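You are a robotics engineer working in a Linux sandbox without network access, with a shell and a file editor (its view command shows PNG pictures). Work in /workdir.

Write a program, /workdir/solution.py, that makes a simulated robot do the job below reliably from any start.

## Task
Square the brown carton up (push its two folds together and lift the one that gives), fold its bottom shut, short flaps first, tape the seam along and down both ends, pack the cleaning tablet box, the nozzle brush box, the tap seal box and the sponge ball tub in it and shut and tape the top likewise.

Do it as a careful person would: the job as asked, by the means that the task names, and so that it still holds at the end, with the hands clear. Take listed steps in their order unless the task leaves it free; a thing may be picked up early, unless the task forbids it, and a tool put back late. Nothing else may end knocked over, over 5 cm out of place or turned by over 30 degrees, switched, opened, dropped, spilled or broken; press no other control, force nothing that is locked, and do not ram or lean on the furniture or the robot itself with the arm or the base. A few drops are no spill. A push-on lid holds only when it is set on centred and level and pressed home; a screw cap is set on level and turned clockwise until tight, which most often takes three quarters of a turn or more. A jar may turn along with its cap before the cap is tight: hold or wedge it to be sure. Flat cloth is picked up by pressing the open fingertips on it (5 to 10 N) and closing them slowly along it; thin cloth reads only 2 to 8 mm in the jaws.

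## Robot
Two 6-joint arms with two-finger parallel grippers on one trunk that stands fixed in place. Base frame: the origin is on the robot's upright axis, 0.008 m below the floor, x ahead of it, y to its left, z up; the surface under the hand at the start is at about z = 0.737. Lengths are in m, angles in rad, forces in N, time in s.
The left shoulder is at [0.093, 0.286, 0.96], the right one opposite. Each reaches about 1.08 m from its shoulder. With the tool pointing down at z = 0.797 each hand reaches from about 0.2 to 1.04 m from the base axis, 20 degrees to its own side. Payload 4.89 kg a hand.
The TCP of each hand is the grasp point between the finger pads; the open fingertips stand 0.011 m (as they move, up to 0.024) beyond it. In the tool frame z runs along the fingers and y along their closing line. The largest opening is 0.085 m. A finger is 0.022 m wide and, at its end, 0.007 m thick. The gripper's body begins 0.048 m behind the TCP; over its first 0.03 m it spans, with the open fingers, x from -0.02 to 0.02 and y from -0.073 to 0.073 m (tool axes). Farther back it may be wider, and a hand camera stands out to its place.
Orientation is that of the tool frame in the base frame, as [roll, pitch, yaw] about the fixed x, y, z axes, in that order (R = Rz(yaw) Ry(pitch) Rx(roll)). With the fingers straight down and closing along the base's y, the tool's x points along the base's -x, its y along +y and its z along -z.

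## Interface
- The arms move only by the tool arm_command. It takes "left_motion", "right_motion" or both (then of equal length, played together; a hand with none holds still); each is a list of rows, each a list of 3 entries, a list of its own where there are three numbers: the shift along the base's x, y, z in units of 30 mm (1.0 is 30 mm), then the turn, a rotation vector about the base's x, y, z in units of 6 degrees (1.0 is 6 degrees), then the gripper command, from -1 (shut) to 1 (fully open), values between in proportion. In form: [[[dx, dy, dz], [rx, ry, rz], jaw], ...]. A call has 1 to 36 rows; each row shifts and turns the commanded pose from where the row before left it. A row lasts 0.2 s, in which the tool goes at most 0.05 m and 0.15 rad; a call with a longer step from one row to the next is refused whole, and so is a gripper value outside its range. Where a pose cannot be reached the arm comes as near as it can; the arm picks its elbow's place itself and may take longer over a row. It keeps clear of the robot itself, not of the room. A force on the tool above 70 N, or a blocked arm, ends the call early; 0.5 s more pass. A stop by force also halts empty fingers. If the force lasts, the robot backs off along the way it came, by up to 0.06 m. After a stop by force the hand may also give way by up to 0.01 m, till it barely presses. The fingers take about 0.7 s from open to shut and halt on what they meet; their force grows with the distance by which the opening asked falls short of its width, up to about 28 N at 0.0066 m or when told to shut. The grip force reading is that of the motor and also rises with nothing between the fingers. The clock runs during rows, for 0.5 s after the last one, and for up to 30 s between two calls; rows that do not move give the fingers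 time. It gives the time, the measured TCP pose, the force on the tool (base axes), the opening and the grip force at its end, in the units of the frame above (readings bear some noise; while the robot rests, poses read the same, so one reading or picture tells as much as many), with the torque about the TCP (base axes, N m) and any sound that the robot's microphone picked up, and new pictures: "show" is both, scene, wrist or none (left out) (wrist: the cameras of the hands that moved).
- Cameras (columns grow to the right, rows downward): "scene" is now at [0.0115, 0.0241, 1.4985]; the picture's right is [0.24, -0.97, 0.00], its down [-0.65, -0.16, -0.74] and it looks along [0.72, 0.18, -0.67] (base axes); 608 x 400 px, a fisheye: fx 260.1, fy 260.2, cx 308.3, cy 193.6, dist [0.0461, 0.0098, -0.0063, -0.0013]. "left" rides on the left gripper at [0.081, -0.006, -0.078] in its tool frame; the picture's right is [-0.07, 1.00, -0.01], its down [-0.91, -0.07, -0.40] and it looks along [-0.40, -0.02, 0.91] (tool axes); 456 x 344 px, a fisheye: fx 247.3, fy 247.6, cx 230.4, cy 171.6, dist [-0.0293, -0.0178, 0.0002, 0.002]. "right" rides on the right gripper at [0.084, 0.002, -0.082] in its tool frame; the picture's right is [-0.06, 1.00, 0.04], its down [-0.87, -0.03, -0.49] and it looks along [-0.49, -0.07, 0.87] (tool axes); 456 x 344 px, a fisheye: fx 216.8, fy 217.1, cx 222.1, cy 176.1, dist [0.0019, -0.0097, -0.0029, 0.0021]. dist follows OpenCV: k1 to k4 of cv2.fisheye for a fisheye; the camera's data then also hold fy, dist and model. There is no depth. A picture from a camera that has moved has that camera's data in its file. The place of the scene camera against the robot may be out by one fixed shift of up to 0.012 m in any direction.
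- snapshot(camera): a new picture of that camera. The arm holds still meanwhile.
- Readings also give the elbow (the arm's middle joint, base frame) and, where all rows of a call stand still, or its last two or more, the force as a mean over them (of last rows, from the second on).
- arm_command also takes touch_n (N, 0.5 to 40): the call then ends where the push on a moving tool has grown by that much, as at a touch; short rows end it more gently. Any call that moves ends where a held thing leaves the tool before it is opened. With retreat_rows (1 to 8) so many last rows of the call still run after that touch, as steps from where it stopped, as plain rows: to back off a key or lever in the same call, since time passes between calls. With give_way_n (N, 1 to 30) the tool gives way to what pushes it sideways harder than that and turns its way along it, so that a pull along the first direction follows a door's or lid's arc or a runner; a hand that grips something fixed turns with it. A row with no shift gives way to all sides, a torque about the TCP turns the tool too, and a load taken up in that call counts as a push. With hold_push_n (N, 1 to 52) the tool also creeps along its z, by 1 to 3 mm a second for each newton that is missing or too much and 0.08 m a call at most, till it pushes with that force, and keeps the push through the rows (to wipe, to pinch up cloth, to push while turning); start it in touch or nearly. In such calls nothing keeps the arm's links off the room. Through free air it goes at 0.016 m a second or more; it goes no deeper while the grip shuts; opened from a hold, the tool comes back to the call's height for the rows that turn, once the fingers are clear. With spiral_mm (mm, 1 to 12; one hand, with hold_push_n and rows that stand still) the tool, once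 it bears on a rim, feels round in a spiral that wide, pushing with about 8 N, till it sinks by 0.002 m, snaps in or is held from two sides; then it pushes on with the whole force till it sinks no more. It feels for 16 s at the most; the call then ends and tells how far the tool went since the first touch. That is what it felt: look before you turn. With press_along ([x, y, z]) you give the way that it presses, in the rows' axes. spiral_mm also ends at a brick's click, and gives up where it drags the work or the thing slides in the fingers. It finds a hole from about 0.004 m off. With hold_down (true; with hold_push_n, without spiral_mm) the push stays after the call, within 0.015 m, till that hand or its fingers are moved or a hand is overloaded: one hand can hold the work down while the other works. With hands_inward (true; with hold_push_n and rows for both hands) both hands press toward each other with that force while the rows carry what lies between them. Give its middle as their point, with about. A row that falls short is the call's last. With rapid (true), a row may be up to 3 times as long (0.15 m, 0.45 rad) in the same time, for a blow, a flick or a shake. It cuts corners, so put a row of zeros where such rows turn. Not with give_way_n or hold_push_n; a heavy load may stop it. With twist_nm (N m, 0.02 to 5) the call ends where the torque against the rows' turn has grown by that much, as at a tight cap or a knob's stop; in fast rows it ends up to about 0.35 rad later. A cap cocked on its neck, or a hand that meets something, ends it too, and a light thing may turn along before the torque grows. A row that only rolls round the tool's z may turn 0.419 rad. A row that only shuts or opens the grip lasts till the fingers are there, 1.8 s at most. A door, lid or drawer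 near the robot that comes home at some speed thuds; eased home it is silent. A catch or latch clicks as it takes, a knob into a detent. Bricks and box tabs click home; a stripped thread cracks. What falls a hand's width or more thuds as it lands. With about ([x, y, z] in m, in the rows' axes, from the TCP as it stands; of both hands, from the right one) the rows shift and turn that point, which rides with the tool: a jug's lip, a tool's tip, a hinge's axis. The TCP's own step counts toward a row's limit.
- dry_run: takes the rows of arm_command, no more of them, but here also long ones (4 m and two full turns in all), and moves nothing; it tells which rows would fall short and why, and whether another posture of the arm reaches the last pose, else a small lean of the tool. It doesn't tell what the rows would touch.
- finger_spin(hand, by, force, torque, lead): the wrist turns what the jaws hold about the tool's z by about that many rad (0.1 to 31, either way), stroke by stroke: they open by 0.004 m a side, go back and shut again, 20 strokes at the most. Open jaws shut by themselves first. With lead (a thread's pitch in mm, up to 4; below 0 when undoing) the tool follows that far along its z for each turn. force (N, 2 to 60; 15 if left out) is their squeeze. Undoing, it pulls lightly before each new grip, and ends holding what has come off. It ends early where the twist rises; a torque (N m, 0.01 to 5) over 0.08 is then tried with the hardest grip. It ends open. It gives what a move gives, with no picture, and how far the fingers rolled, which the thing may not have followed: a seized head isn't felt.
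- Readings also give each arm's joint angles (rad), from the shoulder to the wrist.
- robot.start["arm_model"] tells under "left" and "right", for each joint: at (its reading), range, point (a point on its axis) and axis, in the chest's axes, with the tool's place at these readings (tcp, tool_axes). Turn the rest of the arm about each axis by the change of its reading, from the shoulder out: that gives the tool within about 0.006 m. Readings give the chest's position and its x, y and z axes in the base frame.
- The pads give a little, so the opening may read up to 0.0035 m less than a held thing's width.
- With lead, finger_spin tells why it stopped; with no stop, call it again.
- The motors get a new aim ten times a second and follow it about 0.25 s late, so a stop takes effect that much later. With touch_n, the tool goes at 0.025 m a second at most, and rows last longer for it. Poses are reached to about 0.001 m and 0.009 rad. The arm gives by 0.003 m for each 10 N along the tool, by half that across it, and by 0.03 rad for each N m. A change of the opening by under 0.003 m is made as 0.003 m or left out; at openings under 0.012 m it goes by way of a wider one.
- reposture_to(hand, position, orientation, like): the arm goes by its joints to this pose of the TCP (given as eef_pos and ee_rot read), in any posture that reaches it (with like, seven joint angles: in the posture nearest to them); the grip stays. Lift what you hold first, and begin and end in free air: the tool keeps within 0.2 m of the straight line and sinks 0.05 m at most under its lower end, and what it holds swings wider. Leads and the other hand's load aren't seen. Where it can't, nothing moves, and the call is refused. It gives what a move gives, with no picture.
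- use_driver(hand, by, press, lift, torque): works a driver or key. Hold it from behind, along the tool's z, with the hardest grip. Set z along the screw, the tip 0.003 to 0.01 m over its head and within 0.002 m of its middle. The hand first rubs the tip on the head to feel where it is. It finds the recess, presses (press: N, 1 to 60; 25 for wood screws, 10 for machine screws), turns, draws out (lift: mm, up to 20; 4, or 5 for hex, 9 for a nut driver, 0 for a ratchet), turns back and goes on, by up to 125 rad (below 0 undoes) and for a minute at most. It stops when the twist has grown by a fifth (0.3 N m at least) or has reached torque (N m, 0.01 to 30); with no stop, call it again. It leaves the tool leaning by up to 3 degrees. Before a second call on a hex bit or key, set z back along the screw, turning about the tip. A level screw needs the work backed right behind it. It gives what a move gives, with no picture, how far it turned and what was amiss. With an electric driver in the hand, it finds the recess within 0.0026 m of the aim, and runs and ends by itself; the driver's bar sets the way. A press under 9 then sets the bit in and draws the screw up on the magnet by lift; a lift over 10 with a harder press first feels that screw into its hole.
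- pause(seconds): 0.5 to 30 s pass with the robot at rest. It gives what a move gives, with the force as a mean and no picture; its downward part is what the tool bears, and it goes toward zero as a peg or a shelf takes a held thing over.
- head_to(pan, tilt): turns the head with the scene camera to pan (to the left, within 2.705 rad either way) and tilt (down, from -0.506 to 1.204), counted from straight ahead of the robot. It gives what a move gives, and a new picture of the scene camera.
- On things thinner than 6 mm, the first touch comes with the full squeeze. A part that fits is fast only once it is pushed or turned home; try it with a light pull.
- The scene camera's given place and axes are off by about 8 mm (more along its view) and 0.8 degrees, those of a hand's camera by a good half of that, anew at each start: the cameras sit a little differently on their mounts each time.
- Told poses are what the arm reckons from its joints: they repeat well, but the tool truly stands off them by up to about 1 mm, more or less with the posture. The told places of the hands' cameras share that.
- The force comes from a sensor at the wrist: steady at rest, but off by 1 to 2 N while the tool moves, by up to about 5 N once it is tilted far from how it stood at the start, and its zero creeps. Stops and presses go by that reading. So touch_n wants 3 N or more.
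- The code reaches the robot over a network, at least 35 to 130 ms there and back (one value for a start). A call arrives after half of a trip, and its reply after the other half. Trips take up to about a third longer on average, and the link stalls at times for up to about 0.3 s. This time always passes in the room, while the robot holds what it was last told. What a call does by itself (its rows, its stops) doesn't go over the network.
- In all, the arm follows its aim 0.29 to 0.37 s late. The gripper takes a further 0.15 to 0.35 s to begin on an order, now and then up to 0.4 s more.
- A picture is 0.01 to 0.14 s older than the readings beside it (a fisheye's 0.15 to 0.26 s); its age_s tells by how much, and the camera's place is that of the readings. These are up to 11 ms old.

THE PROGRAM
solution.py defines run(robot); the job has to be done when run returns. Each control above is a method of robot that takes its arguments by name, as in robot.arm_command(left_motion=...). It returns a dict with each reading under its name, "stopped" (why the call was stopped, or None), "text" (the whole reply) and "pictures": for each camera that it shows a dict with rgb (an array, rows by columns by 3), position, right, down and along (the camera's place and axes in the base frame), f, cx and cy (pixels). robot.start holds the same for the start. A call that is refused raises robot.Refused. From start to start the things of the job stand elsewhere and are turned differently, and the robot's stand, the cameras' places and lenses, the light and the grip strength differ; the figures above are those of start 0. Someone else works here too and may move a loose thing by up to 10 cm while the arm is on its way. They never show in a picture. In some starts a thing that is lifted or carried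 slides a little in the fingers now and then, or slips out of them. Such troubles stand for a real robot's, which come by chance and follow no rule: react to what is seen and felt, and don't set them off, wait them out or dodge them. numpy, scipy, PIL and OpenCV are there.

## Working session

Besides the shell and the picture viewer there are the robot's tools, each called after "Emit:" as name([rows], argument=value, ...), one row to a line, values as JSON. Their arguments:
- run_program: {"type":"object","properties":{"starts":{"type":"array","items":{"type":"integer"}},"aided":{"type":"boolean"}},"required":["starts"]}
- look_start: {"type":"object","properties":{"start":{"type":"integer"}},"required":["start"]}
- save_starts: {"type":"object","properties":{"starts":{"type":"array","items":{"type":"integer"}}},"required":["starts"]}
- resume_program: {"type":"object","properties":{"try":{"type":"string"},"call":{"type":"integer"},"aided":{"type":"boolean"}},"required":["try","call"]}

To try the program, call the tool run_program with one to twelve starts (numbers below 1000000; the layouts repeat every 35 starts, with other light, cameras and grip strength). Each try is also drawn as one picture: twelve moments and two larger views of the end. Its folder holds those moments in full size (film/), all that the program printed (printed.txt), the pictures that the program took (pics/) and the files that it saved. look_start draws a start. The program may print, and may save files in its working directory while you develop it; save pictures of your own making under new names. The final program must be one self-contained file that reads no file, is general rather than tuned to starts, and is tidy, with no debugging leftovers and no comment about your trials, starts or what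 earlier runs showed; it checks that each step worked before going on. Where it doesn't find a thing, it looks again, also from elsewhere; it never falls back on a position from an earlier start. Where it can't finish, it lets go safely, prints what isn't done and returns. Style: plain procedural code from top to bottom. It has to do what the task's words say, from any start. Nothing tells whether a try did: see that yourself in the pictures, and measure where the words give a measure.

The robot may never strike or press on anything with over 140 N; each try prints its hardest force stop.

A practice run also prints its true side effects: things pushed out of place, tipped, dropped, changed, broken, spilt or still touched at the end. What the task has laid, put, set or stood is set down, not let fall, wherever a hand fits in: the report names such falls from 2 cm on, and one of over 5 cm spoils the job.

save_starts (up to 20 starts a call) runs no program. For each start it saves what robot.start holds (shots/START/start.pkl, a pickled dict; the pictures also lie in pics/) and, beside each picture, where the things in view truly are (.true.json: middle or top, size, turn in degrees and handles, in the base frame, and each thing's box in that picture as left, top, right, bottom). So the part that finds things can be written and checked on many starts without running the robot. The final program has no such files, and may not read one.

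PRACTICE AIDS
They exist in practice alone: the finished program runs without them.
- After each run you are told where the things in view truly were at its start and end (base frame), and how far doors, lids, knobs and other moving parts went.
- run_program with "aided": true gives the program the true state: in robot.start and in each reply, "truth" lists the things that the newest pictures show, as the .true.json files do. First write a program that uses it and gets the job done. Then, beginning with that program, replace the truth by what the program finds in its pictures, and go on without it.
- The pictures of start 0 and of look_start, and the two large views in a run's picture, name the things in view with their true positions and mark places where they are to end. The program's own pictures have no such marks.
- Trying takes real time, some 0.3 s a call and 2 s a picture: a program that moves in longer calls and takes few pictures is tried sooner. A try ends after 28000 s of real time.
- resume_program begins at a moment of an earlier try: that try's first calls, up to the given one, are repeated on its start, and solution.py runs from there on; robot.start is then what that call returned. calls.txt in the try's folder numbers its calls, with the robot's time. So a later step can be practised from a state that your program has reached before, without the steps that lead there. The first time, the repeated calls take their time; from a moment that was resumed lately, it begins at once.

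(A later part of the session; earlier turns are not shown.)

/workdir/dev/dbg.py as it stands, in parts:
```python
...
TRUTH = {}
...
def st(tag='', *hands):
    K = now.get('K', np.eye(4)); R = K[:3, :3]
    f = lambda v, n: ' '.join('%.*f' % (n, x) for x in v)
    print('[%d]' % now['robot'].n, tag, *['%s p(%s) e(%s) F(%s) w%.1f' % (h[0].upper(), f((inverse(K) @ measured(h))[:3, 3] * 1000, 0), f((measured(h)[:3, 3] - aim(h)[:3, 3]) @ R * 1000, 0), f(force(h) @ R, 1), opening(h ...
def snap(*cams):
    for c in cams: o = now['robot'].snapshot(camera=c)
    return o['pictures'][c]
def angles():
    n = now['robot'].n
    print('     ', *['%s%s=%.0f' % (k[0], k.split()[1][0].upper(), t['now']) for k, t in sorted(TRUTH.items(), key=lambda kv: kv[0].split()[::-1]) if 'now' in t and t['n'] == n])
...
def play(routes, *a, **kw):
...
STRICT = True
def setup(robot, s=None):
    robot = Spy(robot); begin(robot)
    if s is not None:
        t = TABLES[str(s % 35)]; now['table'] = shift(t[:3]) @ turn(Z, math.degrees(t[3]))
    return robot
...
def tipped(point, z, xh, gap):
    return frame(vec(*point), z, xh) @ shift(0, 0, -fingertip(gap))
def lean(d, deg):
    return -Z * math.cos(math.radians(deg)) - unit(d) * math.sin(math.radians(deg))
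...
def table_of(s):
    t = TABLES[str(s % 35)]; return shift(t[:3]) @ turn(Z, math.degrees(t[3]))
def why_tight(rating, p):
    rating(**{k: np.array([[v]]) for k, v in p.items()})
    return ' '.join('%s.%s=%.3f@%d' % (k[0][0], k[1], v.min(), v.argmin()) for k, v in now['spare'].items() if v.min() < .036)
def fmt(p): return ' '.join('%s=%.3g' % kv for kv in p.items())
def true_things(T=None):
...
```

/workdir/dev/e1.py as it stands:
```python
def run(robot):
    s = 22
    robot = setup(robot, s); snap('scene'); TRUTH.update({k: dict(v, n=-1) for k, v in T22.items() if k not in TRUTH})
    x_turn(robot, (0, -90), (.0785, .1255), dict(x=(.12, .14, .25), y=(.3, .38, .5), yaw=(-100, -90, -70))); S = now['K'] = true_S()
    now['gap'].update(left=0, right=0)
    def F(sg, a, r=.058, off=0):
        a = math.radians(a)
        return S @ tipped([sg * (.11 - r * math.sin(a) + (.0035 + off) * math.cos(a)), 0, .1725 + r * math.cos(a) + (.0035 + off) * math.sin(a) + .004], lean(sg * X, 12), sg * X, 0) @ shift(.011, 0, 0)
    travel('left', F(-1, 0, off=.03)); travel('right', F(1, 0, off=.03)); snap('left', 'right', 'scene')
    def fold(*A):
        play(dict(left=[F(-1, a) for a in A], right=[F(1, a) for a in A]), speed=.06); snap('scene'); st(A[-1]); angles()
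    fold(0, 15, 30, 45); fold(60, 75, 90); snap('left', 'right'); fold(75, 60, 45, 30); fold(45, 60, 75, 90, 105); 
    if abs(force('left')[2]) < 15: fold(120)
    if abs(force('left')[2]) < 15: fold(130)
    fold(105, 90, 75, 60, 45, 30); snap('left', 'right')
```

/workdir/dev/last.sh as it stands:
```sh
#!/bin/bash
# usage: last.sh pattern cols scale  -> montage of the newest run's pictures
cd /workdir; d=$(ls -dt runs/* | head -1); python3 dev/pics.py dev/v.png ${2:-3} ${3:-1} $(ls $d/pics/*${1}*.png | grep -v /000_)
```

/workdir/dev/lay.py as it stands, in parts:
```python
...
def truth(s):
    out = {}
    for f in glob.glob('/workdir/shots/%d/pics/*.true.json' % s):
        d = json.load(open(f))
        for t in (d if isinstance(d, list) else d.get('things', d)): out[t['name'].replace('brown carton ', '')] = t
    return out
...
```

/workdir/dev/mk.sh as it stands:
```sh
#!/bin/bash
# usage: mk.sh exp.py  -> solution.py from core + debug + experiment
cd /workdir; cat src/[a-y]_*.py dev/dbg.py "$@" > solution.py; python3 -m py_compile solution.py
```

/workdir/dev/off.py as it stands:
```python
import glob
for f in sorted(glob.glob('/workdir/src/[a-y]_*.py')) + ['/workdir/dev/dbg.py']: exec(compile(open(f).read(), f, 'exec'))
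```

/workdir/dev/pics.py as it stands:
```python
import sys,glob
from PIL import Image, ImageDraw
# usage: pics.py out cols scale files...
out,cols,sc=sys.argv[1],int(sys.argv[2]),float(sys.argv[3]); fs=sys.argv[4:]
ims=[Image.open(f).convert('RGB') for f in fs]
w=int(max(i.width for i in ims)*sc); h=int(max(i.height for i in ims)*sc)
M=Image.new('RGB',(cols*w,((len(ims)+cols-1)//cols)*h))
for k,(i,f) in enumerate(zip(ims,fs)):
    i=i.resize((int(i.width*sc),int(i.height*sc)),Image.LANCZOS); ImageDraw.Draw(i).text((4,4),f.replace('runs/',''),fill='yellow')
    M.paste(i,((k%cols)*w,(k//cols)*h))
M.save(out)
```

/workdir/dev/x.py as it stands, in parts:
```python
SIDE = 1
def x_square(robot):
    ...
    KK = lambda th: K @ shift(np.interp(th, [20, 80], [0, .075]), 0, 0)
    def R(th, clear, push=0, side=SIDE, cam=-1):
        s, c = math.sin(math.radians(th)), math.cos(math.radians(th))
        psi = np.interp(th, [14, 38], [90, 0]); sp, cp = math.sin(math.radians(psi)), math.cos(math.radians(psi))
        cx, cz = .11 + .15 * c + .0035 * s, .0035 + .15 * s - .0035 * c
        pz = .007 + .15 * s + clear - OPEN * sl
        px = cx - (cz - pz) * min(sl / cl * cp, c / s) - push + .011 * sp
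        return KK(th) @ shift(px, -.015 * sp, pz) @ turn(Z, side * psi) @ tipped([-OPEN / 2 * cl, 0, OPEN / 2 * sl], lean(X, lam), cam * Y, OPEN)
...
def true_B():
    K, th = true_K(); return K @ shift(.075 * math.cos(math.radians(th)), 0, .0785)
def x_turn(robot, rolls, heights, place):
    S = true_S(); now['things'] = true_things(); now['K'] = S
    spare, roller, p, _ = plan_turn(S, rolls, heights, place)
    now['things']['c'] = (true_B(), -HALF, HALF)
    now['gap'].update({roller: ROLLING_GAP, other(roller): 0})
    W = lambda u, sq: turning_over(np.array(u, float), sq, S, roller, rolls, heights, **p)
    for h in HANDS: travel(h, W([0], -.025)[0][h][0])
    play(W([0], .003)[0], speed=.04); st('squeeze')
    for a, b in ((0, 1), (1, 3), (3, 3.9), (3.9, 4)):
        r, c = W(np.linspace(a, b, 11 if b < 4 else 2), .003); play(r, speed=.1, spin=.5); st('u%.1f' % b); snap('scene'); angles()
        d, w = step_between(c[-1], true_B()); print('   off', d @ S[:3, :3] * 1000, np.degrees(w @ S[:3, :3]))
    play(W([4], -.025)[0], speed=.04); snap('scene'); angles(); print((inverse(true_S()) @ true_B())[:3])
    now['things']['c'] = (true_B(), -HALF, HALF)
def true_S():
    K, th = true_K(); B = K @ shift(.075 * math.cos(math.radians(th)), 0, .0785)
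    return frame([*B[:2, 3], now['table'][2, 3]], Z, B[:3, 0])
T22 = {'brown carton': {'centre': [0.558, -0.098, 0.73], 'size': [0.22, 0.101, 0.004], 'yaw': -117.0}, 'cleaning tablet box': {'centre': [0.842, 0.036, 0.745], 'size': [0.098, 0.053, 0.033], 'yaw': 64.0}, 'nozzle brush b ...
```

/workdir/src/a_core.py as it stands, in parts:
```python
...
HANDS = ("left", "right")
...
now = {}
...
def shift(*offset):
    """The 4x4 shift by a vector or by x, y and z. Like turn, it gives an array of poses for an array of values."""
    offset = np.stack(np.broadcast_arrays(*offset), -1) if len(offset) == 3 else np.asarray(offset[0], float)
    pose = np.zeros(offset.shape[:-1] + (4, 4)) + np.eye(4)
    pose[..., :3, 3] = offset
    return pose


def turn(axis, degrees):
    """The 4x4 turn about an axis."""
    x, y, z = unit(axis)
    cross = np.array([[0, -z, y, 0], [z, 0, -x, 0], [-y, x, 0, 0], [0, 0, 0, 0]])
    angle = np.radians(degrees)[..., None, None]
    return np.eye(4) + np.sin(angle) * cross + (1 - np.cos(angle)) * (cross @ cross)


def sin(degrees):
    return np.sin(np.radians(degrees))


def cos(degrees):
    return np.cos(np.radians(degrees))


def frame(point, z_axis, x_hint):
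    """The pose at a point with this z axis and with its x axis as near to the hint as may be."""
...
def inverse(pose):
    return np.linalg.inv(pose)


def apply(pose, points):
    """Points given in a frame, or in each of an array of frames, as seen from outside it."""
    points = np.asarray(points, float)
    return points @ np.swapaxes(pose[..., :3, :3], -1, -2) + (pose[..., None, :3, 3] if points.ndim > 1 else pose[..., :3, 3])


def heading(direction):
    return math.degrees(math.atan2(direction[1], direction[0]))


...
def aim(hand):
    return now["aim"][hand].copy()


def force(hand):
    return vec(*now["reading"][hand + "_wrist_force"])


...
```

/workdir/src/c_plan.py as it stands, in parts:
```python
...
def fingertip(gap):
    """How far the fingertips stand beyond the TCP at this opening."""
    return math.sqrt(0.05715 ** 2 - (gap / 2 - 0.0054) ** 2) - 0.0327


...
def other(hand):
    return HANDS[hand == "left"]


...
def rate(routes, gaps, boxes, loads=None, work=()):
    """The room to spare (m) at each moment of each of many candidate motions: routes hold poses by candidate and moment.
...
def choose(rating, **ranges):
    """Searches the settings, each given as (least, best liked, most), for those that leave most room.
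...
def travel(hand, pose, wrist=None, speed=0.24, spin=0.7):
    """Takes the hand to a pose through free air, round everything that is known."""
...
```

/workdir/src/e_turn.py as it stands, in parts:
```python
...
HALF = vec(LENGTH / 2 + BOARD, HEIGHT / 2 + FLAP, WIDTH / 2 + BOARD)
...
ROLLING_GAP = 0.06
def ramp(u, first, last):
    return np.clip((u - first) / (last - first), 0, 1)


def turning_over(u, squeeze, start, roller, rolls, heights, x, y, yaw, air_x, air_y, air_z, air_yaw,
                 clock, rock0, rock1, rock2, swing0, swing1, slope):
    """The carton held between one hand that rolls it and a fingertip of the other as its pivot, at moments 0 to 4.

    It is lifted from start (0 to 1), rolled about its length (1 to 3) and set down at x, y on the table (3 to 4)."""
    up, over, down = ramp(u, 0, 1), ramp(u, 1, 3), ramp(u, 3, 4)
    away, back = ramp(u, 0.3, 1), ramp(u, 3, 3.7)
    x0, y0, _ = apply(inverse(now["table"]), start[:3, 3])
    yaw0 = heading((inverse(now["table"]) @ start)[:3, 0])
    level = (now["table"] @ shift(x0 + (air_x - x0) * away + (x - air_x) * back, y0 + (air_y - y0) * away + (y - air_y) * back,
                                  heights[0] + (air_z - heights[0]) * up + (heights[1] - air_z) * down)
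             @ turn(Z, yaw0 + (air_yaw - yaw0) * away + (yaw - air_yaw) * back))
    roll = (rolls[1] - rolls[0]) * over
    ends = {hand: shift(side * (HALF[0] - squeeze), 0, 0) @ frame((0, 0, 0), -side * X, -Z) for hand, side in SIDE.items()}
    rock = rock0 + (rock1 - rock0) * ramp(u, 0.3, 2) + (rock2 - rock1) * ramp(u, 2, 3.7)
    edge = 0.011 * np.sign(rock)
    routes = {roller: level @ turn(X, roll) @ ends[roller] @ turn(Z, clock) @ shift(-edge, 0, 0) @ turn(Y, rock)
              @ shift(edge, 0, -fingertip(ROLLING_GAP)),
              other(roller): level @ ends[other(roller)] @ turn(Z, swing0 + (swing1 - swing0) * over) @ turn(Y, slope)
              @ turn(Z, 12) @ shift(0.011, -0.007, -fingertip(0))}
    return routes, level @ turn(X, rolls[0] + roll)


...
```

```bash
cd /workdir && sed -i 's/^SIDE = 1//; s/side=SIDE/side=1/' dev/x.py && dev/mk.sh dev/x.py dev/e1.py
```

```text
(no output)
```

Emit:
resume_program(try="029_start22", call=14, aided=true)

```text
start 22: the program crashed; ended at 82 s after 15 calls; force stops 0; side effects: parcel on the floor; picture: runs/031_start22/film.png
truly, at the start (base frame, m): brown carton middle [0.558, -0.098, 0.73], turned -117.0 degrees; cleaning tablet box middle [0.842, 0.036, 0.745], turned 64.0 degrees; brown carton inside top [0.518, -0.078, 0.807], turned -117.0 degrees; nozzle brush box middle [0.618, 0.096, 0.742], turned 154.0 degrees; tap seal box middle [0.765, 0.122, 0.742], turned 70.0 degrees; sponge ball tub middle [0.654, 0.258, 0.745], turned -111.0 degrees; brown carton back top flap middle [0.569, -0.272, 0.739], turned to 0.0 degrees (shut 90.0, open 0.0); brown carton front top flap middle [0.637, -0.138, 0.73], turned to 0.0 degrees (shut 90.0, open 0.0); brown carton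 left top flap middle [0.65, -0.105, 0.737], turned to 0.0 degrees (shut 90.0, open 0.0); brown carton back wall middle [0.49, -0.232, 0.739], turned to 178.0 degrees (shut 90.0, open 0.0); brown carton left wall middle [0.574, -0.067, 0.737], turned to 2.0 degrees (shut 90.0, open 0.0); brown carton back bottom flap middle [0.411, -0.192, 0.739], turned to 0.0 degrees (shut 90.0, open 0.0); brown carton front bottom flap middle [0.479, -0.058, 0.73], turned to 0.0 degrees (shut 90.0, open 0.0); brown carton left bottom flap middle [0.498, -0.028, 0.737], turned to 0.0 degrees (shut 90.0, open 0.0); carton leaflet middle [0.908, -0.309, 0.861], turned -123.0 degrees; red tape gun middle [0.48, -0.425, 0.757], turned -30.0 degrees
truly, at the end (base frame, m): brown carton middle [0.469, 0.192, 0.105], turned 96.0 degrees; cleaning tablet box middle [0.842, 0.036, 0.745], turned 64.0 degrees; brown carton inside top [0.523, 0.125, 0.129], turned 96.0 degrees; nozzle brush box middle [0.618, 0.096, 0.742], turned 154.0 degrees; tap seal box middle [0.765, 0.122, 0.742], turned 70.0 degrees; sponge ball tub middle [0.654, 0.258, 0.745], turned -111.0 degrees; red tape gun middle [0.48, -0.425, 0.757], turned -30.0 degrees; carton leaflet middle [0.908, -0.309, 0.861], turned -123.0 degrees
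truly, parts that move: brown carton back top flap turns from 90 (shut) to 0 (open) degrees: 0 at the start, 0 to 0 on the way, 0 at the end; brown carton front top flap turns from 90 (shut) to 0 (open) degrees: 0 at the start, 0 to 8.3 on the way, 8.2 at the end; brown carton left top flap turns from 90 (shut) to 0 (open) degrees: 0 at the start, -0.6 to 0 on the way, -0.6 at the end; brown carton back wall turns from 90 (shut) to 0 (open) degrees: 178 at the start, 83.2 to 178 on the way, 83.2 at the end; brown carton left wall turns from 90 (shut) to 0 (open) degrees: 2 at the start, 2 to 96.8 on the way, 96.8 at the end; brown carton back bottom flap turns from 90 (shut) to 0 (open) degrees: 0 at the start, 0 to 0 on the way, 0 at the end; brown carton front bottom flap turns from 90 (shut) to 0 (open) degrees: 0 at the start, 0 to 0 on the way, 0 at the end; brown carton left bottom flap turns from 90 (shut) to 0 (open) degrees: 0 at the start, 0 to 0 on the way, 0 at the end
u3.0 L p(-188 -172 230) e(-2 2 0) F(-5.8 -2.6 0.9) w0.0 R p(76 -132 213) e(1 -0 -1) F(8.4 1.0 2.0) w60.8
      bB=0 lB=0 rB=-0 bT=0 fT=0 lT=-0 rT=0 bW=84 lW=96 rW=96
   off [ 0.6227 -9.6692 -6.0683] [38.3615  6.8825 -6.543 ]
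[10] u3.9 L p(-130 -49 151) e(-2 2 1) F(-3.8 -1.1 2.9) w0.0 R p(134 -18 135) e(1 -1 0) F(5.9 -0.3 7.2) w61.6
      bB=0 lB=0 rB=-0 bT=0 fT=8 lT=-0 rT=1 bW=84 lW=96 rW=96
   off [ 0.8722 -8.7756  7.3689] [36.8261  3.3993 -5.04  ]
[12] u4.0 L p(-130 -50 142) e(-2 2 1) F(-3.8 -2.6 2.8) w0.0 R p(134 -18 126) e(1 -1 0) F(5.7 0.6 7.4) w61.6
      bB=0 lB=0 rB=-0 bT=0 fT=8 lT=-1 rT=1 bW=83 lW=97 rW=97
   off [ 0.7634 -8.8067 16.2267] [37.0477  3.5057 -4.8686]
  [14] ['heard: thud']
     
solution.py:670: RuntimeWarning: Mean of empty slice.
  K = np.eye(4); K[:3, :3] = Rotation.align_vectors(b - b.mean(0), a - a.mean(0))[0].as_matrix(); K[:3, 3] = b.mean(0) - K[:3, :3] @ a.mean(0)
  ret = ret.dtype.type(ret / rcount)
Traceback (most recent call last):
  File "solution.py", line 742, in run
    x_turn(robot, (0, -90), (.0785, .1255), dict(x=(.12, .14, .25), y=(.3, .38, .5), yaw=(-100, -90, -70))); S = now['K'] = true_S()
    ~~~~~~^^^^^^^^^^^^^^^^^^^^^^^^^^^^^^^^^^^^^^^^^^^^^^^^^^^^^^^^^^^^^^^^^^^^^^^^^^^^^^^^^^^^^^^^^^^^^^^^^
  File "solution.py", line 733, in x_turn
    play(W([4], -.025)[0], speed=.04); snap('scene'); angles(); print((inverse(true_S()) @ true_B())[:3])
                                                                               ~~~~~~^^
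  File "solution.py", line 736, in true_S
    K, th = true_K(); B = K @ shift(.075 * math.cos(math.radians(th)), 0, .0785)
            ~~~~~~^^
  File "solution.py", line 670, in true_K
    K = np.eye(4); K[:3, :3] = Rotation.align_vectors(b - b.mean(0), a - a.mean(0))[0].as_matrix(); K[:3, 3] = b.mean(0) - K[:3, :3] @ a.mean(0)
                               ~~~~~~~~~~~~~~~~~~~~~~^^^^^^^^^^^^^^^^^^^^^^^^^^^^^^
  File "scipy/spatial/transform/_rotation.pyx", line 3510, in scipy.spatial.transform._rotation.Rotation.align_vectors
ValueError: Expected input `a` to have shape (3,) or (N, 3), got (0,)
```

```bash
cd /workdir && head -12 runs/031_start22/printed.txt && dev/last.sh scene 3 0.85
```

```text
right 0.034 x=0.122 y=0.324 yaw=-78.5 air_x=-0.00131 air_y=0.374 air_z=0.214 air_yaw=-77.4 clock=14.4 rock0=62.8 rock1=18.8 rock2=-1.86 swing0=-1.97 swing1=-22.4 slope=59.9 r.things=0.034@16 r.wrist=0.036@12
[5] squeeze L p(-136 -4 93) e(-3 0 -0) F(-6.7 -2.1 -0.5) w0.0 R p(130 5 100) e(1 -1 -0) F(8.9 0.3 1.2) w60.8
[6] u1.0 L p(-187 -180 229) e(-2 -1 -0) F(-6.7 -3.7 -1.7) w0.0 R p(77 -130 230) e(2 0 -0) F(8.7 2.1 1.5) w60.8
      bB=0 fB=0 lB=0 rB=-0 bT=0 lT=-0 rT=0 bW=86 lW=94 rW=94
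   off [-0.4387  0.0518  0.475 ] [0.5854 0.1694 0.1388]
[8] u3.0 L p(-188 -172 230) e(-2 2 0) F(-5.8 -2.6 0.9) w0.0 R p(76 -132 213) e(1 -0 -1) F(8.4 1.0 2.0) w60.8
      bB=0 lB=0 rB=-0 bT=0 fT=0 lT=-0 rT=0 bW=84 lW=96 rW=96
   off [ 0.6227 -9.6692 -6.0683] [38.3615  6.8825 -6.543 ]
[10] u3.9 L p(-130 -49 151) e(-2 2 1) F(-3.8 -1.1 2.9) w0.0 R p(134 -18 135) e(1 -1 0) F(5.9 -0.3 7.2) w61.6
      bB=0 lB=0 rB=-0 bT=0 fT=8 lT=-0 rT=1 bW=84 lW=96 rW=96
   off [ 0.8722 -8.7756  7.3689] [36.8261  3.3993 -5.04  ]
[12] u4.0 L p(-130 -50 142) e(-2 2 1) F(-3.8 -2.6 2.8) w0.0 R p(134 -18 126) e(1 -1 0) F(5.7 0.6 7.4) w61.6
```

View /workdir/dev/v.png

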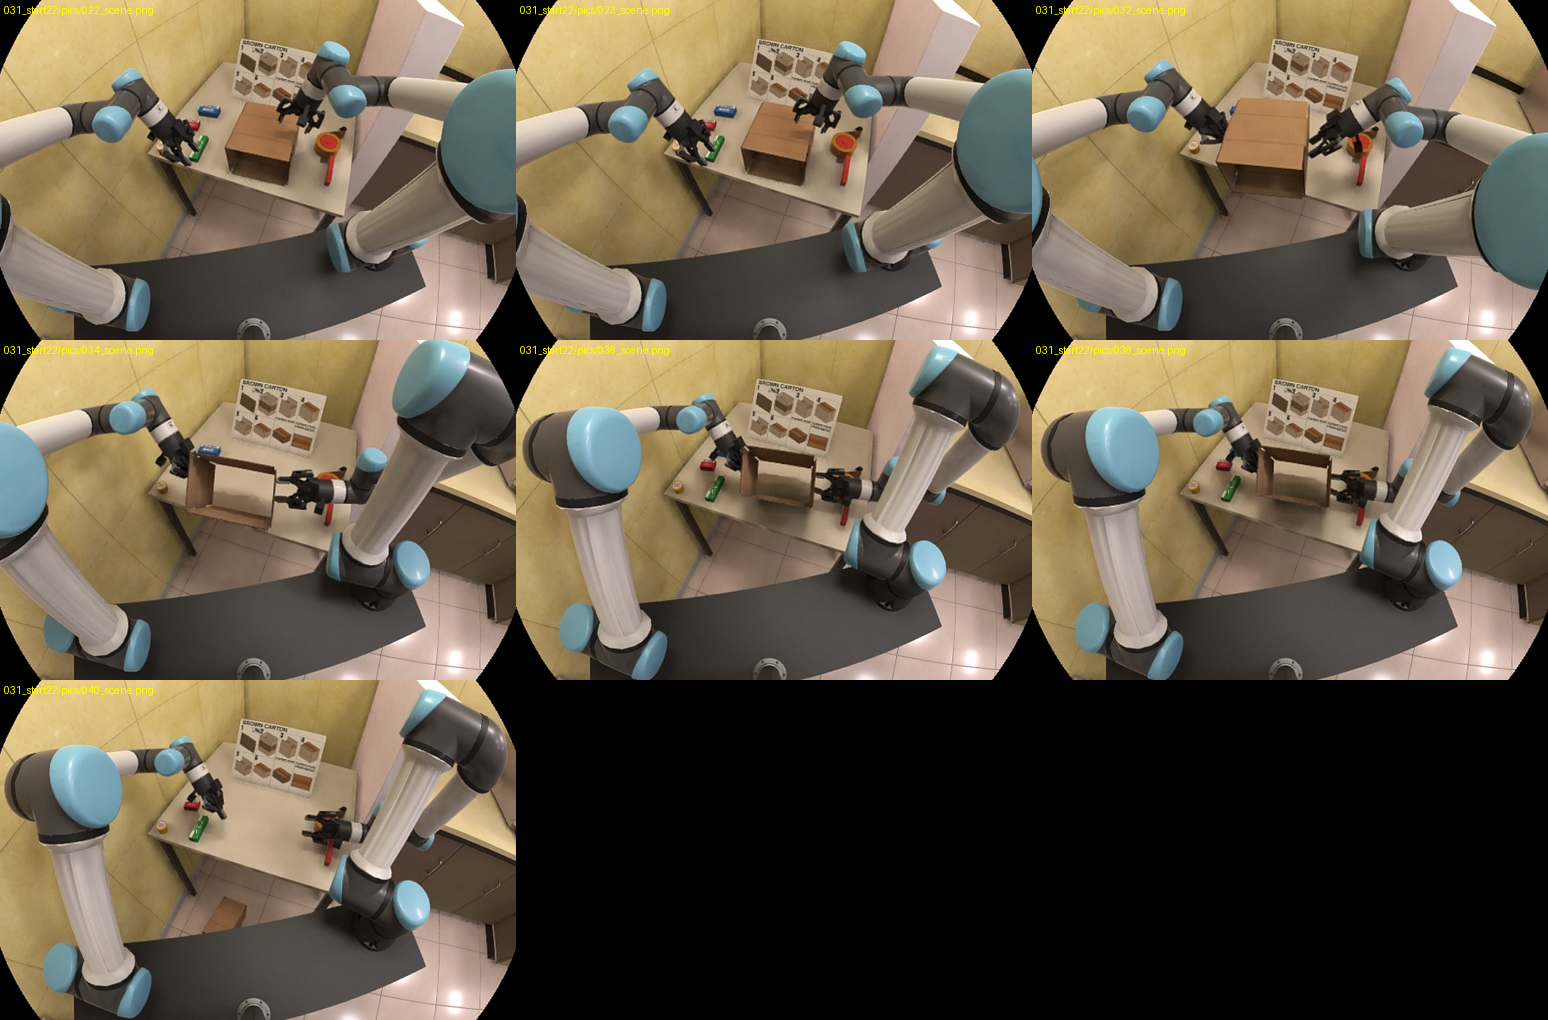

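```bash
cd /workdir
python3 - <<'E'
s=open('src/e_turn.py').read()
a=s.index('def turning_over')
s=s[:a]+'''def on_end_wall(hand, squeeze, clock, rock):
    """Both fingertips on an end wall, in the frame of a level carton: the wrist at this clock angle from the top, rocked off the wall's normal."""
    wall = shift(SIDE[hand] * (HALF[0] - squeeze), 0, 0) @ frame((0, 0, 0), -SIDE[hand] * X, -Z)
    return turn(X, clock) @ wall @ turn(Z, 180) @ turn(Y, -rock) @ shift(-0.011, 0, -fingertip(ROLLING_GAP)) @ turn(Z, 180)


def turning_over(u, squeeze, start, rolls, heights, x, y, yaw, air_x, air_y, air_z, air_yaw, **grips):
    """Hands and carton at moments 0 to 4: it is lifted (0 to 1), rolled (1 to 3) and set down at x, y on the table."""
    up, over, down = ramp(u, 0, 1), ramp(u, 1, 3), ramp(u, 3, 4)
    away, back = ramp(u, 0.3, 1), ramp(u, 3, 3.7)
    x0, y0, _ = apply(inverse(now["table"]), start[:3, 3])
    yaw0 = heading((inverse(now["table"]) @ start)[:3, 0])
    rolled = (now["table"] @ shift(x0 + (air_x - x0) * away + (x - air_x) * back, y0 + (air_y - y0) * away + (y - air_y) * back,
                                   heights[0] + (air_z - heights[0]) * up + (heights[1] - air_z) * down)
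              @ turn(Z, yaw0 + (air_yaw - yaw0) * away + (yaw - air_yaw) * back) @ turn(X, (rolls[1] - rolls[0]) * over))
    routes = {}
    for hand in HANDS:
        clock, first, last = (grips[hand + part] for part in ("_clock", "_first", "_last"))
        routes[hand] = rolled @ on_end_wall(hand, squeeze, clock - (rolls[1] - rolls[0]) / 2, first + (last - first) * over)
    return routes, rolled @ turn(X, rolls[0])


def plan_turn(start, rolls, heights, place):
    def rating(**settings):
        u = np.r_[0, 0.3, 1:3.1:0.5, 3.7, 4]
        routes, carton = turning_over(u, np.r_[-0.02, 0 * u[2:], -0.02], start, rolls, heights, **settings)
        return rate(routes, dict.fromkeys(HANDS, ROLLING_GAP), list(now["things"].values()),
                    work=[(carton.reshape(-1, 4, 4), -HALF, HALF)])

    grips = {hand + part: span for hand in HANDS
             for part, span in (("_clock", (-30, 0, 70)), ("_first", (10, 50, 65)), ("_last", (10, 50, 65)))}
    settings, spare = choose(rating, **place, air_x=(-0.1, 0.1, 0.25), air_y=(0.2, 0.42, 0.6), air_z=(0.18, 0.19, 0.35),
                             air_yaw=(-130, -90, -30), **grips)
    print("%.3f" % spare, fmt(settings), why_tight(rating, settings))
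    return settings, spare
'''
open('src/e_turn.py','w').write(s)
s=open('dev/x.py').read()
s=s.replace("spare, roller, p, _ = plan_turn","p, spare = plan_turn").replace("{roller: ROLLING_GAP, other(roller): 0}","left=ROLLING_GAP, right=ROLLING_GAP").replace("S, roller, rolls","S, rolls")
open('dev/x.py','w').write(s)
s=open('dev/dbg.py').read()
s=s.replace("def fmt(p): return ' '.join('%s=%.3g' % kv for kv in p.items())","def fmt(p): return ' '.join('%s=%.*f' % (k.replace('left_', 'l').replace('right_', 'r')[:5], 2 if abs(v) < 1 else 0, v) for k, v in p.items())")
open('dev/dbg.py','w').write(s)
E
cat > dev/t3.py <<'E'
exec(open('/workdir/dev/off.py').read())
import sys; sys.path.insert(0,'dev'); from lay import truth
for s in (22,0,5,13,29,6,11,19):
    T=now['table']=table_of(s); now['things']=true_things(truth(s)); t=time.time(); print(s)
    S=T@shift(.12,.39,0)@turn(Z,-90)
    place=dict(x=(.119,.12,.121),y=(.389,.39,.391),yaw=(-91,-90,-89))
    plan_turn(S,(0,-90),(.0785,.1255),place)
    plan_turn(S,(0,90),(.0785,.054),place)
print(time.time()-t)
E
python3 dev/t3.py; dev/mk.sh dev/x.py dev/e1.py
```

```text
22
0.032 x=0.12 y=0.39 yaw=-90 air_x=0.02 air_y=0.39 air_z=0.21 air_y=-82 lcloc=16 lfirs=62 llast=65 rcloc=-30 rfirs=63 rlast=20 l.room=0.032@8 l.work=0.032@6 r.room=0.034@8 r.joints=0.035@0 r.wrist=0.034@7
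0.030 x=0.12 y=0.39 yaw=-90 air_x=0.08 air_y=0.37 air_z=0.34 air_y=-84 lcloc=9 lfirs=65 llast=63 rcloc=-3 rfirs=27 rlast=64 l.room=0.030@0 l.things=0.030@8 l.work=0.034@2 r.room=0.031@0 r.things=0.034@0 r.work=0.034@7 r.joints=0.030@8
0
0.013 x=0.12 y=0.39 yaw=-91 air_x=-0.00 air_y=0.36 air_z=0.22 air_y=-87 lcloc=23 lfirs=61 llast=55 rcloc=28 rfirs=59 rlast=24 l.reach=0.032@8 r.room=0.014@7 r.things=0.020@0 r.work=0.013@0
0.006 x=0.12 y=0.39 yaw=-90 air_x=0.02 air_y=0.36 air_z=0.30 air_y=-82 lcloc=15 lfirs=53 llast=51 rcloc=25 rfirs=25 rlast=65 l.reach=0.011@1 l.joints=0.013@0 r.room=0.006@1 r.things=0.010@0 r.work=0.006@8
5
0.026 x=0.12 y=0.39 yaw=-90 air_x=0.13 air_y=0.29 air_z=0.23 air_y=-107 lcloc=-4 lfirs=54 llast=62 rcloc=-1 rfirs=60 rlast=24 l.joints=0.029@0 r.room=0.026@7 r.things=0.026@0
0.014 x=0.12 y=0.39 yaw=-90 air_x=0.11 air_y=0.36 air_z=0.23 air_y=-93 lcloc=-11 lfirs=57 llast=54 rcloc=2 rfirs=30 rlast=61 l.room=0.024@0 r.room=0.022@8 r.things=0.014@8
13
-0.009 x=0.12 y=0.39 yaw=-91 air_x=-0.00 air_y=0.48 air_z=0.23 air_y=-68 lcloc=33 lfirs=60 llast=61 rcloc=31 rfirs=46 rlast=41 l.work=0.035@7 l.reach=0.008@8 l.joints=0.013@7 l.wrist=0.019@0 r.room=-0.009@7 r.things=-0.008@0 r.work=-0.008@0 r.joints=0.025@8
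-0.014 x=0.12 y=0.39 yaw=-91 air_x=0.03 air_y=0.50 air_z=0.23 air_y=-61 lcloc=51 lfirs=42 llast=65 rcloc=32 rfirs=48 rlast=64 l.room=0.033@0 l.work=0.006@8 l.reach=0.032@0 l.wrist=0.018@8 r.room=-0.014@1 r.work=-0.010@8 r.joints=0.035@0
29
-0.010 x=0.12 y=0.39 yaw=-91 air_x=0.03 air_y=0.32 air_z=0.25 air_y=-85 lcloc=-26 lfirs=47 llast=61 rcloc=30 rfirs=44 rlast=22 l.work=0.009@8 l.reach=0.020@8 l.joints=0.025@8 r.room=-0.010@7 r.things=-0.010@0 r.work=-0.009@0
-0.015 x=0.12 y=0.39 yaw=-91 air_x=0.08 air_y=0.27 air_z=0.24 air_y=-78 lcloc=-10 lfirs=58 llast=54 rcloc=30 rfirs=25 rlast=65 r.room=-0.015@1 r.things=0.001@8 r.work=-0.010@8
6
-0.011 x=0.12 y=0.39 yaw=-90 air_x=-0.04 air_y=0.49 air_z=0.31 air_y=-48 lcloc=45 lfirs=63 llast=45 rcloc=30 rfirs=41 rlast=38 l.wrist=0.011@0 r.room=-0.011@7 r.things=-0.011@0 r.work=-0.011@0 r.joints=0.023@0 r.wrist=-0.009@7
-0.022 x=0.12 y=0.39 yaw=-90 air_x=-0.01 air_y=0.49 air_z=0.22 air_y=-72 lcloc=25 lfirs=63 llast=57 rcloc=26 rfirs=45 rlast=46 l.reach=0.016@0 l.joints=0.013@0 l.wrist=0.035@8 r.room=-0.022@1 r.things=-0.018@7 r.work=-0.016@8
11
-0.015 x=0.12 y=0.39 yaw=-91 air_x=-0.02 air_y=0.46 air_z=0.27 air_y=-73 lcloc=24 lfirs=55 llast=57 rcloc=34 rfirs=50 rlast=40 l.work=0.031@7 l.reach=-0.011@8 l.joints=0.013@7 l.wrist=0.034@2 r.room=-0.014@7 r.things=0.023@0 r.work=-0.015@0 r.joints=0.035@8
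-0.022 x=0.12 y=0.39 yaw=-90 air_x=0.02 air_y=0.46 air_z=0.24 air_y=-62 lcloc=33 lfirs=44 llast=62 rcloc=34 rfirs=48 rlast=65 l.things=0.035@8 l.work=0.032@8 l.reach=0.003@0 l.joints=0.013@0 l.wrist=0.019@2 r.room=-0.022@1 r.work=-0.016@8
19
-0.026 x=0.12 y=0.39 yaw=-90 air_x=0.04 air_y=0.36 air_z=0.24 air_y=-91 lcloc=-4 lfirs=65 llast=56 rcloc=34 rfirs=38 rlast=33 l.work=0.033@1 r.room=-0.026@7 r.work=-0.026@0 r.joints=0.035@0
-0.034 x=0.12 y=0.39 yaw=-90 air_x=0.03 air_y=0.35 air_z=0.25 air_y=-94 lcloc=-29 lfirs=53 llast=45 rcloc=17 rfirs=10 rlast=64 l.room=0.006@0 l.work=0.025@0 l.reach=0.018@0 l.joints=0.013@0 r.room=-0.034@1 r.things=-0.013@1 r.work=-0.014@0 r.joints=-0.002@0
3.2296159267425537
```

Emit:
resume_program(try="029_start22", call=14, aided=true)

```text
start 22: the program crashed; ended at 83 s after 15 calls; force stops 0; side effects: none; picture: runs/032_start22/film.png
truly, at the start (base frame, m): brown carton middle [0.558, -0.098, 0.73], turned -117.0 degrees; cleaning tablet box middle [0.842, 0.036, 0.745], turned 64.0 degrees; brown carton inside top [0.518, -0.078, 0.807], turned -117.0 degrees; nozzle brush box middle [0.618, 0.096, 0.742], turned 154.0 degrees; tap seal box middle [0.765, 0.122, 0.742], turned 70.0 degrees; sponge ball tub middle [0.654, 0.258, 0.745], turned -111.0 degrees; brown carton back top flap middle [0.569, -0.272, 0.739], turned to 0.0 degrees (shut 90.0, open 0.0); brown carton front top flap middle [0.637, -0.138, 0.73], turned to 0.0 degrees (shut 90.0, open 0.0); brown carton left top flap middle [0.65, -0.105, 0.737], turned to 0.0 degrees (shut 90.0, open 0.0); brown carton back wall middle [0.49, -0.232, 0.739], turned to 178.0 degrees (shut 90.0, open 0.0); brown carton left wall middle [0.574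, -0.067, 0.737], turned to 2.0 degrees (shut 90.0, open 0.0); brown carton back bottom flap middle [0.411, -0.192, 0.739], turned to 0.0 degrees (shut 90.0, open 0.0); brown carton front bottom flap middle [0.479, -0.058, 0.73], turned to 0.0 degrees (shut 90.0, open 0.0); brown carton left bottom flap middle [0.498, -0.028, 0.737], turned to 0.0 degrees (shut 90.0, open 0.0); carton leaflet middle [0.908, -0.309, 0.861], turned -123.0 degrees; red tape gun middle [0.48, -0.425, 0.757], turned -30.0 degrees
truly, at the end (base frame, m): brown carton middle [0.452, -0.148, 0.855], turned -122.0 degrees; cleaning tablet box middle [0.842, 0.036, 0.745], turned 64.0 degrees; brown carton inside top [0.518, -0.188, 0.899], turned -122.0 degrees; nozzle brush box middle [0.618, 0.096, 0.742], turned 154.0 degrees; tap seal box middle [0.765, 0.122, 0.742], turned 70.0 degrees; sponge ball tub middle [0.654, 0.258, 0.745], turned -111.0 degrees; brown carton left wall middle [0.577, -0.093, 0.855], turned to 89.8 degrees (shut 90.0, open 0.0); brown carton right wall middle [0.459, -0.283, 0.855], turned to 89.8 degrees (shut 90.0, open 0.0); brown carton left bottom flap middle [0.577, -0.093, 0.94], turned to 0.0 degrees (shut 90.0, open 0.0); brown carton right top flap middle [0.458, -0.283, 0.77], turned to 0.0 degrees (shut 90.0, open 0.0); brown carton right bottom flap middle [0.458, -0.283, 0.94], turned to -0.0 degrees (shut 90.0, open 0.0); brown carton left top flap middle [0.577, -0.093, 0.77], turned to -0.0 degrees (shut 90.0, open 0.0); brown carton back wall middle [0.583, -0.229, 0.855], turned to 90.2 degrees (shut 90.0, open 0.0); red tape gun middle [0.48, -0.425, 0.757], turned -30.0 degrees; brown carton front top flap middle [0.453, -0.148, 0.766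], turned to 0.4 degrees (shut 90.0, open 0.0); brown carton back bottom flap middle [0.583, -0.229, 0.944], turned to 0.0 degrees (shut 90.0, open 0.0)
truly, parts that move: brown carton back top flap turns from 90 (shut) to 0 (open) degrees: 0 at the start, 0 to 0 on the way, 0 at the end; brown carton front top flap turns from 90 (shut) to 0 (open) degrees: 0 at the start, 0 to 0.5 on the way, 0.4 at the end; brown carton left top flap turns from 90 (shut) to 0 (open) degrees: 0 at the start, 0 to 0 on the way, -0 at the end; brown carton back wall turns from 90 (shut) to 0 (open) degrees: 178 at the start, 87.7 to 178 on the way, 90.2 at the end; brown carton left wall turns from 90 (shut) to 0 (open) degrees: 2 at the start, 2 to 92.3 on the way, 89.8 at the end; brown carton back bottom flap turns from 90 (shut) to 0 (open) degrees: 0 at the start, 0 to 0 on the way, 0 at the end; brown carton front bottom flap turns from 90 (shut) to 0 (open) degrees: 0 at the start, 0 to 0 on the way, 0 at the end; brown carton left bottom flap turns from 90 (shut) to 0 (open) degrees: 0 at the start, 0 to 0 on the way, 0 at the end
0.031 x=0.15 y=0.30 yaw=-91 air_x=0.04 air_y=0.32 air_z=0.22 air_y=-86 lcloc=9 lfirs=43 llast=47 rcloc=-30 rfirs=65 rlast=15 l.room=0.035@0 r.joints=0.031@0
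  [4] model: ['right lim 0.004']
  [5] model: ['right lim 0.009']
[5] squeeze L p(-136 -3 81) e(-4 1 0) F(-9.6 -1.4 -2.5) w60.8 R p(131 -4 91) e(2 -1 0) F(9.8 -0.7 0.7) w60.5
  [6] model: ['right lim 0.007']
[6] u1.0 L p(-134 -121 221) e(-4 0 -1) F(-10.6 -1.3 -3.1) w60.8 R p(132 -117 231) e(2 0 -1) F(11.0 -0.8 0.2) w60.5
      bB=0 fB=0 lB=0 rB=-0 bT=0 lT=-0 rT=0 bW=90 lW=90 rW=90
   off [-0.2878  0.3278 -0.6164] [ 0.1599 -0.1612  0.1527]
  [8] model: ['right lim 0.009']
[8] u3.0 L p(-133 -112 223) e(-3 1 -1) F(-6.6 -0.6 0.1) w60.8 R p(135 -119 217) e(3 1 -1) F(9.7 -0.2 3.0) w60.8
      bB=0 fB=0 lB=0 rB=-0 bT=0 fT=0 lT=-0 rT=0 bW=90 lW=90 rW=90
   off [ 0.071   1.0903 -1.3655] [-0.4098 -0.1517 -0.0055]
[10] u3.9 L p(-110 4 140) e(-4 2 -0) F(-6.1 -0.1 0.6) w60.8 R p(157 -29 133) e(2 1 -0) F(10.0 -1.2 3.4) w60.8
      bB=0 fB=0 lB=0 rB=-0 fT=0 lT=-0 rT=0 bW=90 lW=90 rW=90
   off [-0.2939  0.8229 -0.9012] [-0.4504  0.0197 -0.2039]
[12] u4.0 L p(-110 4 132) e(-3 1 2) F(-6.2 -0.9 4.2) w60.8 R p(157 -29 125) e(2 0 1) F(10.1 -1.4 7.7) w61.3
      bB=0 lB=0 rB=-0 fT=0 lT=-0 rT=0 bW=90 lW=90 rW=90
   off [-0.208   0.6915  1.3607] [-0.059  -0.0276 -0.1186]
  [14] STOP stopped in row 3 (right hand): the held thing left the tool; the commanded pose is now the measured one
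Traceback (most recent call last):
  File "solution.py", line 738, in run
    x_turn(robot, (0, -90), (.0785, .1255), dict(x=(.12, .14, .25), y=(.3, .38, .5), yaw=(-100, -90, -70))); S = now['K'] = true_S()
    ~~~~~~^^^^^^^^^^^^^^^^^^^^^^^^^^^^^^^^^^^^^^^^^^^^^^^^^^^^^^^^^^^^^^^^^^^^^^^^^^^^^^^^^^^^^^^^^^^^^^^^^
  File "solution.py", line 729, in x_turn
    play(W([4], -.025)[0], speed=.04); snap('scene'); angles(); print((inverse(true_S()) @ true_B())[:3])
    ~~~~^^^^^^^^^^^^^^^^^^^^^^^^^^^^^
  File "solution.py", line 631, in play
    if why and 'touch_n' not in kw and STRICT: snap('scene'); raise RuntimeError('stop')
                                                              ^^^^^^^^^^^^^^^^^^^^^^^^^^
RuntimeError: stop
```

```bash
cd /workdir
tail -3 runs/032_start22/calls.txt; cat > dev/e1.py <<'E'
def run(robot):
    global STRICT; STRICT = False
    robot = setup(robot, 22); snap('scene'); TRUTH.update({k: dict(v, n=-1) for k, v in T22.items() if k not in TRUTH})
    S = now['K'] = true_S(); now['things'] = true_things(); now['things']['c'] = (true_B(), -HALF, HALF); print(S)
    play({h: [shift(S[:3, 0] * .03 * SIDE[h]) @ aim(h)] for h in HANDS}, speed=.05)
    now['gap'].update(left=0, right=0)
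    def F(sg, a, r=.058, off=0):
        return S @ tipped([sg * (.11 - r * sin(a) + (.0035 + off) * cos(a)), 0, .1725 + r * cos(a) + (.0035 + off) * sin(a) + .004], lean(sg * X, 12), sg * X, 0) @ shift(.011, 0, 0)
    travel('left', F(-1, 0, off=.03)); travel('right', F(1, 0, off=.03)); snap('left', 'right', 'scene')
    def fold(*A):
        play(dict(left=[F(-1, a) for a in A], right=[F(1, a) for a in A]), speed=.06); snap('scene'); st(A[-1]); angles()
    fold(0, 15, 30); fold(15, 0); fold(15, 30, 45, 60); fold(45, 30, 15, 0); fold(15, 30, 45, 60, 75, 90); snap('left', 'right'); fold(75, 60, 45, 30, 15); fold(30, 45, 60, 75, 90); robot.pause(seconds=20); fold(75, 60, 45, 30, 15);  fold(30, 45, 60, 75, 90, 105)
    if abs(force('left')[2]) < 15: fold(120)
    if abs(force('left')[2]) < 15: fold(130)
    robot.pause(seconds=20); fold(105, 90, 75, 60, 45, 30); snap('left', 'right'); robot.pause(seconds=30); snap('scene'); angles()
E
dev/mk.sh dev/x.py dev/e1.py
```

```text
27 82.0 s snapshot
28 83.0 s arm_command
29 83.1 s snapshot
```

Emit:
resume_program(try="032_start22", call=29, aided=true)

```text
start 22: the program ran to its end; ended at 203 s after 40 calls; force stops 0; side effects: none; picture: runs/033_start22/film.png
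truly, at the start (base frame, m): brown carton middle [0.558, -0.098, 0.73], turned -117.0 degrees; cleaning tablet box middle [0.842, 0.036, 0.745], turned 64.0 degrees; brown carton inside top [0.518, -0.078, 0.807], turned -117.0 degrees; nozzle brush box middle [0.618, 0.096, 0.742], turned 154.0 degrees; tap seal box middle [0.765, 0.122, 0.742], turned 70.0 degrees; sponge ball tub middle [0.654, 0.258, 0.745], turned -111.0 degrees; brown carton back top flap middle [0.569, -0.272, 0.739], turned to 0.0 degrees (shut 90.0, open 0.0); brown carton front top flap middle [0.637, -0.138, 0.73], turned to 0.0 degrees (shut 90.0, open 0.0); brown carton left top flap middle [0.65, -0.105, 0.737], turned to 0.0 degrees (shut 90.0, open 0.0); brown carton back wall middle [0.49, -0.232, 0.739], turned to 178.0 degrees (shut 90.0, open 0.0); brown carton left wall middle [0.574, -0.067, 0.737], turned to 2.0 degrees (shut 90.0, open 0.0); brown carton back bottom flap middle [0.411, -0.192, 0.739], turned to 0.0 degrees (shut 90.0, open 0.0); brown carton front bottom flap middle [0.479, -0.058, 0.73], turned to 0.0 degrees (shut 90.0, open 0.0); brown carton left bottom flap middle [0.498, -0.028, 0.737], turned to 0.0 degrees (shut 90.0, open 0.0); carton leaflet middle [0.908, -0.309, 0.861], turned -123.0 degrees; red tape gun middle [0.48, -0.425, 0.757], turned -30.0 degrees
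truly, at the end (base frame, m): brown carton middle [0.453, -0.146, 0.855], turned -122.0 degrees; cleaning tablet box middle [0.842, 0.036, 0.745], turned 64.0 degrees; nozzle brush box middle [0.618, 0.096, 0.742], turned 154.0 degrees; tap seal box middle [0.765, 0.122, 0.742], turned 70.0 degrees; sponge ball tub middle [0.654, 0.258, 0.745], turned -111.0 degrees; brown carton left bottom flap middle [0.556, -0.125, 0.904], turned to 86.7 degrees (shut 90.0, open 0.0); brown carton right bottom flap middle [0.479, -0.251, 0.903], turned to 87.7 degrees (shut 90.0, open 0.0); brown carton right wall middle [0.458, -0.283, 0.855], turned to 89.2 degrees (shut 90.0, open 0.0); brown carton left wall middle [0.577, -0.093, 0.855], turned to 89.2 degrees (shut 90.0, open 0.0); brown carton front bottom flap middle [0.453, -0.146, 0.944], turned to 0.0 degrees (shut 90.0, open 0.0); brown carton back bottom flap middle [0.582, -0.23, 0.944], turned to 0.0 degrees (shut 90.0, open 0.0); brown carton back wall middle [0.582, -0.23, 0.855], turned to 90.8 degrees (shut 90.0, open 0.0); brown carton right top flap middle [0.458, -0.283, 0.77], turned to 0.0 degrees (shut 90.0, open 0.0); brown carton left top flap middle [0.577, -0.093, 0.77], turned to -0.0 degrees (shut 90.0, open 0.0); brown carton front top flap middle [0.453, -0.147, 0.766], turned to 0.8 degrees (shut 90.0, open 0.0); red tape gun middle [0.48, -0.425, 0.757], turned -30.0 degrees
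truly, parts that move: brown carton back top flap turns from 90 (shut) to 0 (open) degrees: 0 at the start, 0 to 0 on the way, 0 at the end; brown carton front top flap turns from 90 (shut) to 0 (open) degrees: 0 at the start, 0 to 0.8 on the way, 0.8 at the end; brown carton left top flap turns from 90 (shut) to 0 (open) degrees: 0 at the start, 0 to 0 on the way, -0 at the end; brown carton back wall turns from 90 (shut) to 0 (open) degrees: 178 at the start, 87.7 to 178 on the way, 90.8 at the end; brown carton left wall turns from 90 (shut) to 0 (open) degrees: 2 at the start, 2 to 92.3 on the way, 89.2 at the end; brown carton back bottom flap turns from 90 (shut) to 0 (open) degrees: 0 at the start, 0 to 0 on the way, 0 at the end; brown carton front bottom flap turns from 90 (shut) to 0 (open) degrees: 0 at the start, 0 to 0 on the way, 0 at the end; brown carton left bottom flap turns from 90 (shut) to 0 (open) degrees: 0 at the start, 0 to 142.8 on the way, 86.7 at the end
[[-0.5284  0.849   0.      0.5176]
 [-0.849  -0.5284  0.     -0.1882]
 [ 0.      0.      1.      0.728 ]
 [ 0.      0.      0.      1.    ]]
[10] 30 L p(-102 -0 249) e(-2 -0 -0) F(-3.5 -0.1 -0.3) w0.0 R p(101 -0 249) e(1 -0 -1) F(4.8 -0.8 0.7) w0.0
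      bB=0 fB=0 lB=28 rB=28 fT=0 lT=-0 rT=0 bW=90 lW=90 rW=90
[12] 0 L p(-129 0 256) e(-0 0 -0) F(1.8 -0.4 0.1) w0.0 R p(130 -0 256) e(0 -0 -0) F(0.2 -0.5 0.3) w0.0
      bB=0 fB=0 lB=10 rB=10 fT=0 lT=-0 rT=0 bW=90 lW=90 rW=90
[14] 60 L p(-78 -0 231) e(-1 -0 1) F(-2.7 -0.2 2.3) w0.0 R p(78 -0 230) e(0 -0 0) F(3.5 -0.5 2.3) w0.0
      bB=0 fB=0 lB=56 rB=56 fT=0 lT=-0 rT=0 bW=90 lW=90 rW=90
[16] 0 L p(-129 -0 256) e(0 -0 0) F(1.1 -0.3 -0.2) w0.0 R p(129 -1 255) e(-0 -1 -1) F(-0.2 -0.1 0.4) w0.0
      bB=0 fB=0 lB=26 rB=26 fT=0 lT=-0 rT=0 bW=90 lW=90 rW=90
[18] 90 L p(-67 -0 203) e(0 -0 2) F(1.9 -0.8 4.5) w0.0 R p(67 0 203) e(-0 0 2) F(-0.9 -1.0 5.7) w0.0
      bB=0 fB=0 lB=87 rB=86 fT=0 lT=-0 rT=0 bW=90 lW=90 rW=90
[22] 15 L p(-114 -0 255) e(-0 -0 -0) F(0.9 0.4 -0.8) w0.0 R p(114 0 254) e(-1 0 -1) F(-0.1 -0.3 0.2) w0.0
      bB=0 fB=0 lB=43 rB=43 fT=1 lT=-0 rT=0 bW=91 lW=89 rW=89
[24] 90 L p(-68 -0 203) e(-0 -0 2) F(1.1 0.1 4.4) w0.0 R p(68 -0 203) e(0 -0 1) F(-0.1 -1.1 5.3) w0.0
      bB=0 fB=0 lB=87 rB=87 fT=0 lT=-0 rT=0 bW=91 lW=89 rW=89
[27] 15 L p(-115 -0 255) e(-0 -0 -0) F(1.5 -0.2 -0.7) w0.0 R p(114 -0 254) e(-0 -0 -0) F(-0.3 -0.5 0.4) w0.0
      bB=0 fB=0 lB=52 rB=52 fT=1 lT=-0 rT=0 bW=91 lW=89 rW=89
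[29] 105 L p(-69 -0 188) e(-1 -0 2) F(-0.4 -0.9 4.9) w0.0 R p(69 0 188) e(0 0 1) F(0.7 -1.0 5.8) w0.0
      bB=0 fB=0 lB=109 rB=110 fT=1 lT=-0 rT=0 bW=91 lW=89 rW=89
[31] 120 L p(-74 -0 174) e(-0 -0 2) F(1.8 0.3 4.5) w0.0 R p(73 0 173) e(-0 0 1) F(-1.3 0.7 4.2) w0.0
      bB=0 fB=0 lB=131 rB=131 fT=1 lT=-0 rT=0 bW=91 lW=89 rW=89
[33] 130 L p(-78 -0 165) e(1 -0 2) F(3.0 -0.3 3.3) w0.0 R p(79 -0 164) e(-0 -0 1) F(-2.0 -0.6 3.9) w0.0
      bB=0 fB=0 lB=142 rB=144 fT=1 lT=-0 rT=0 bW=91 lW=89 rW=89
[36] 30 L p(-100 -0 250) e(0 -0 0) F(0.9 -0.4 -0.7) w0.0 R p(100 0 250) e(0 0 -0) F(0.2 0.0 0.0) w0.0
      bB=0 fB=0 lB=87 rB=88 fT=1 lT=-0 rT=0 bW=91 lW=89 rW=89
      bB=0 fB=0 lB=87 rB=88 fT=1 lT=-0 rT=0 bW=91 lW=89 rW=89
```

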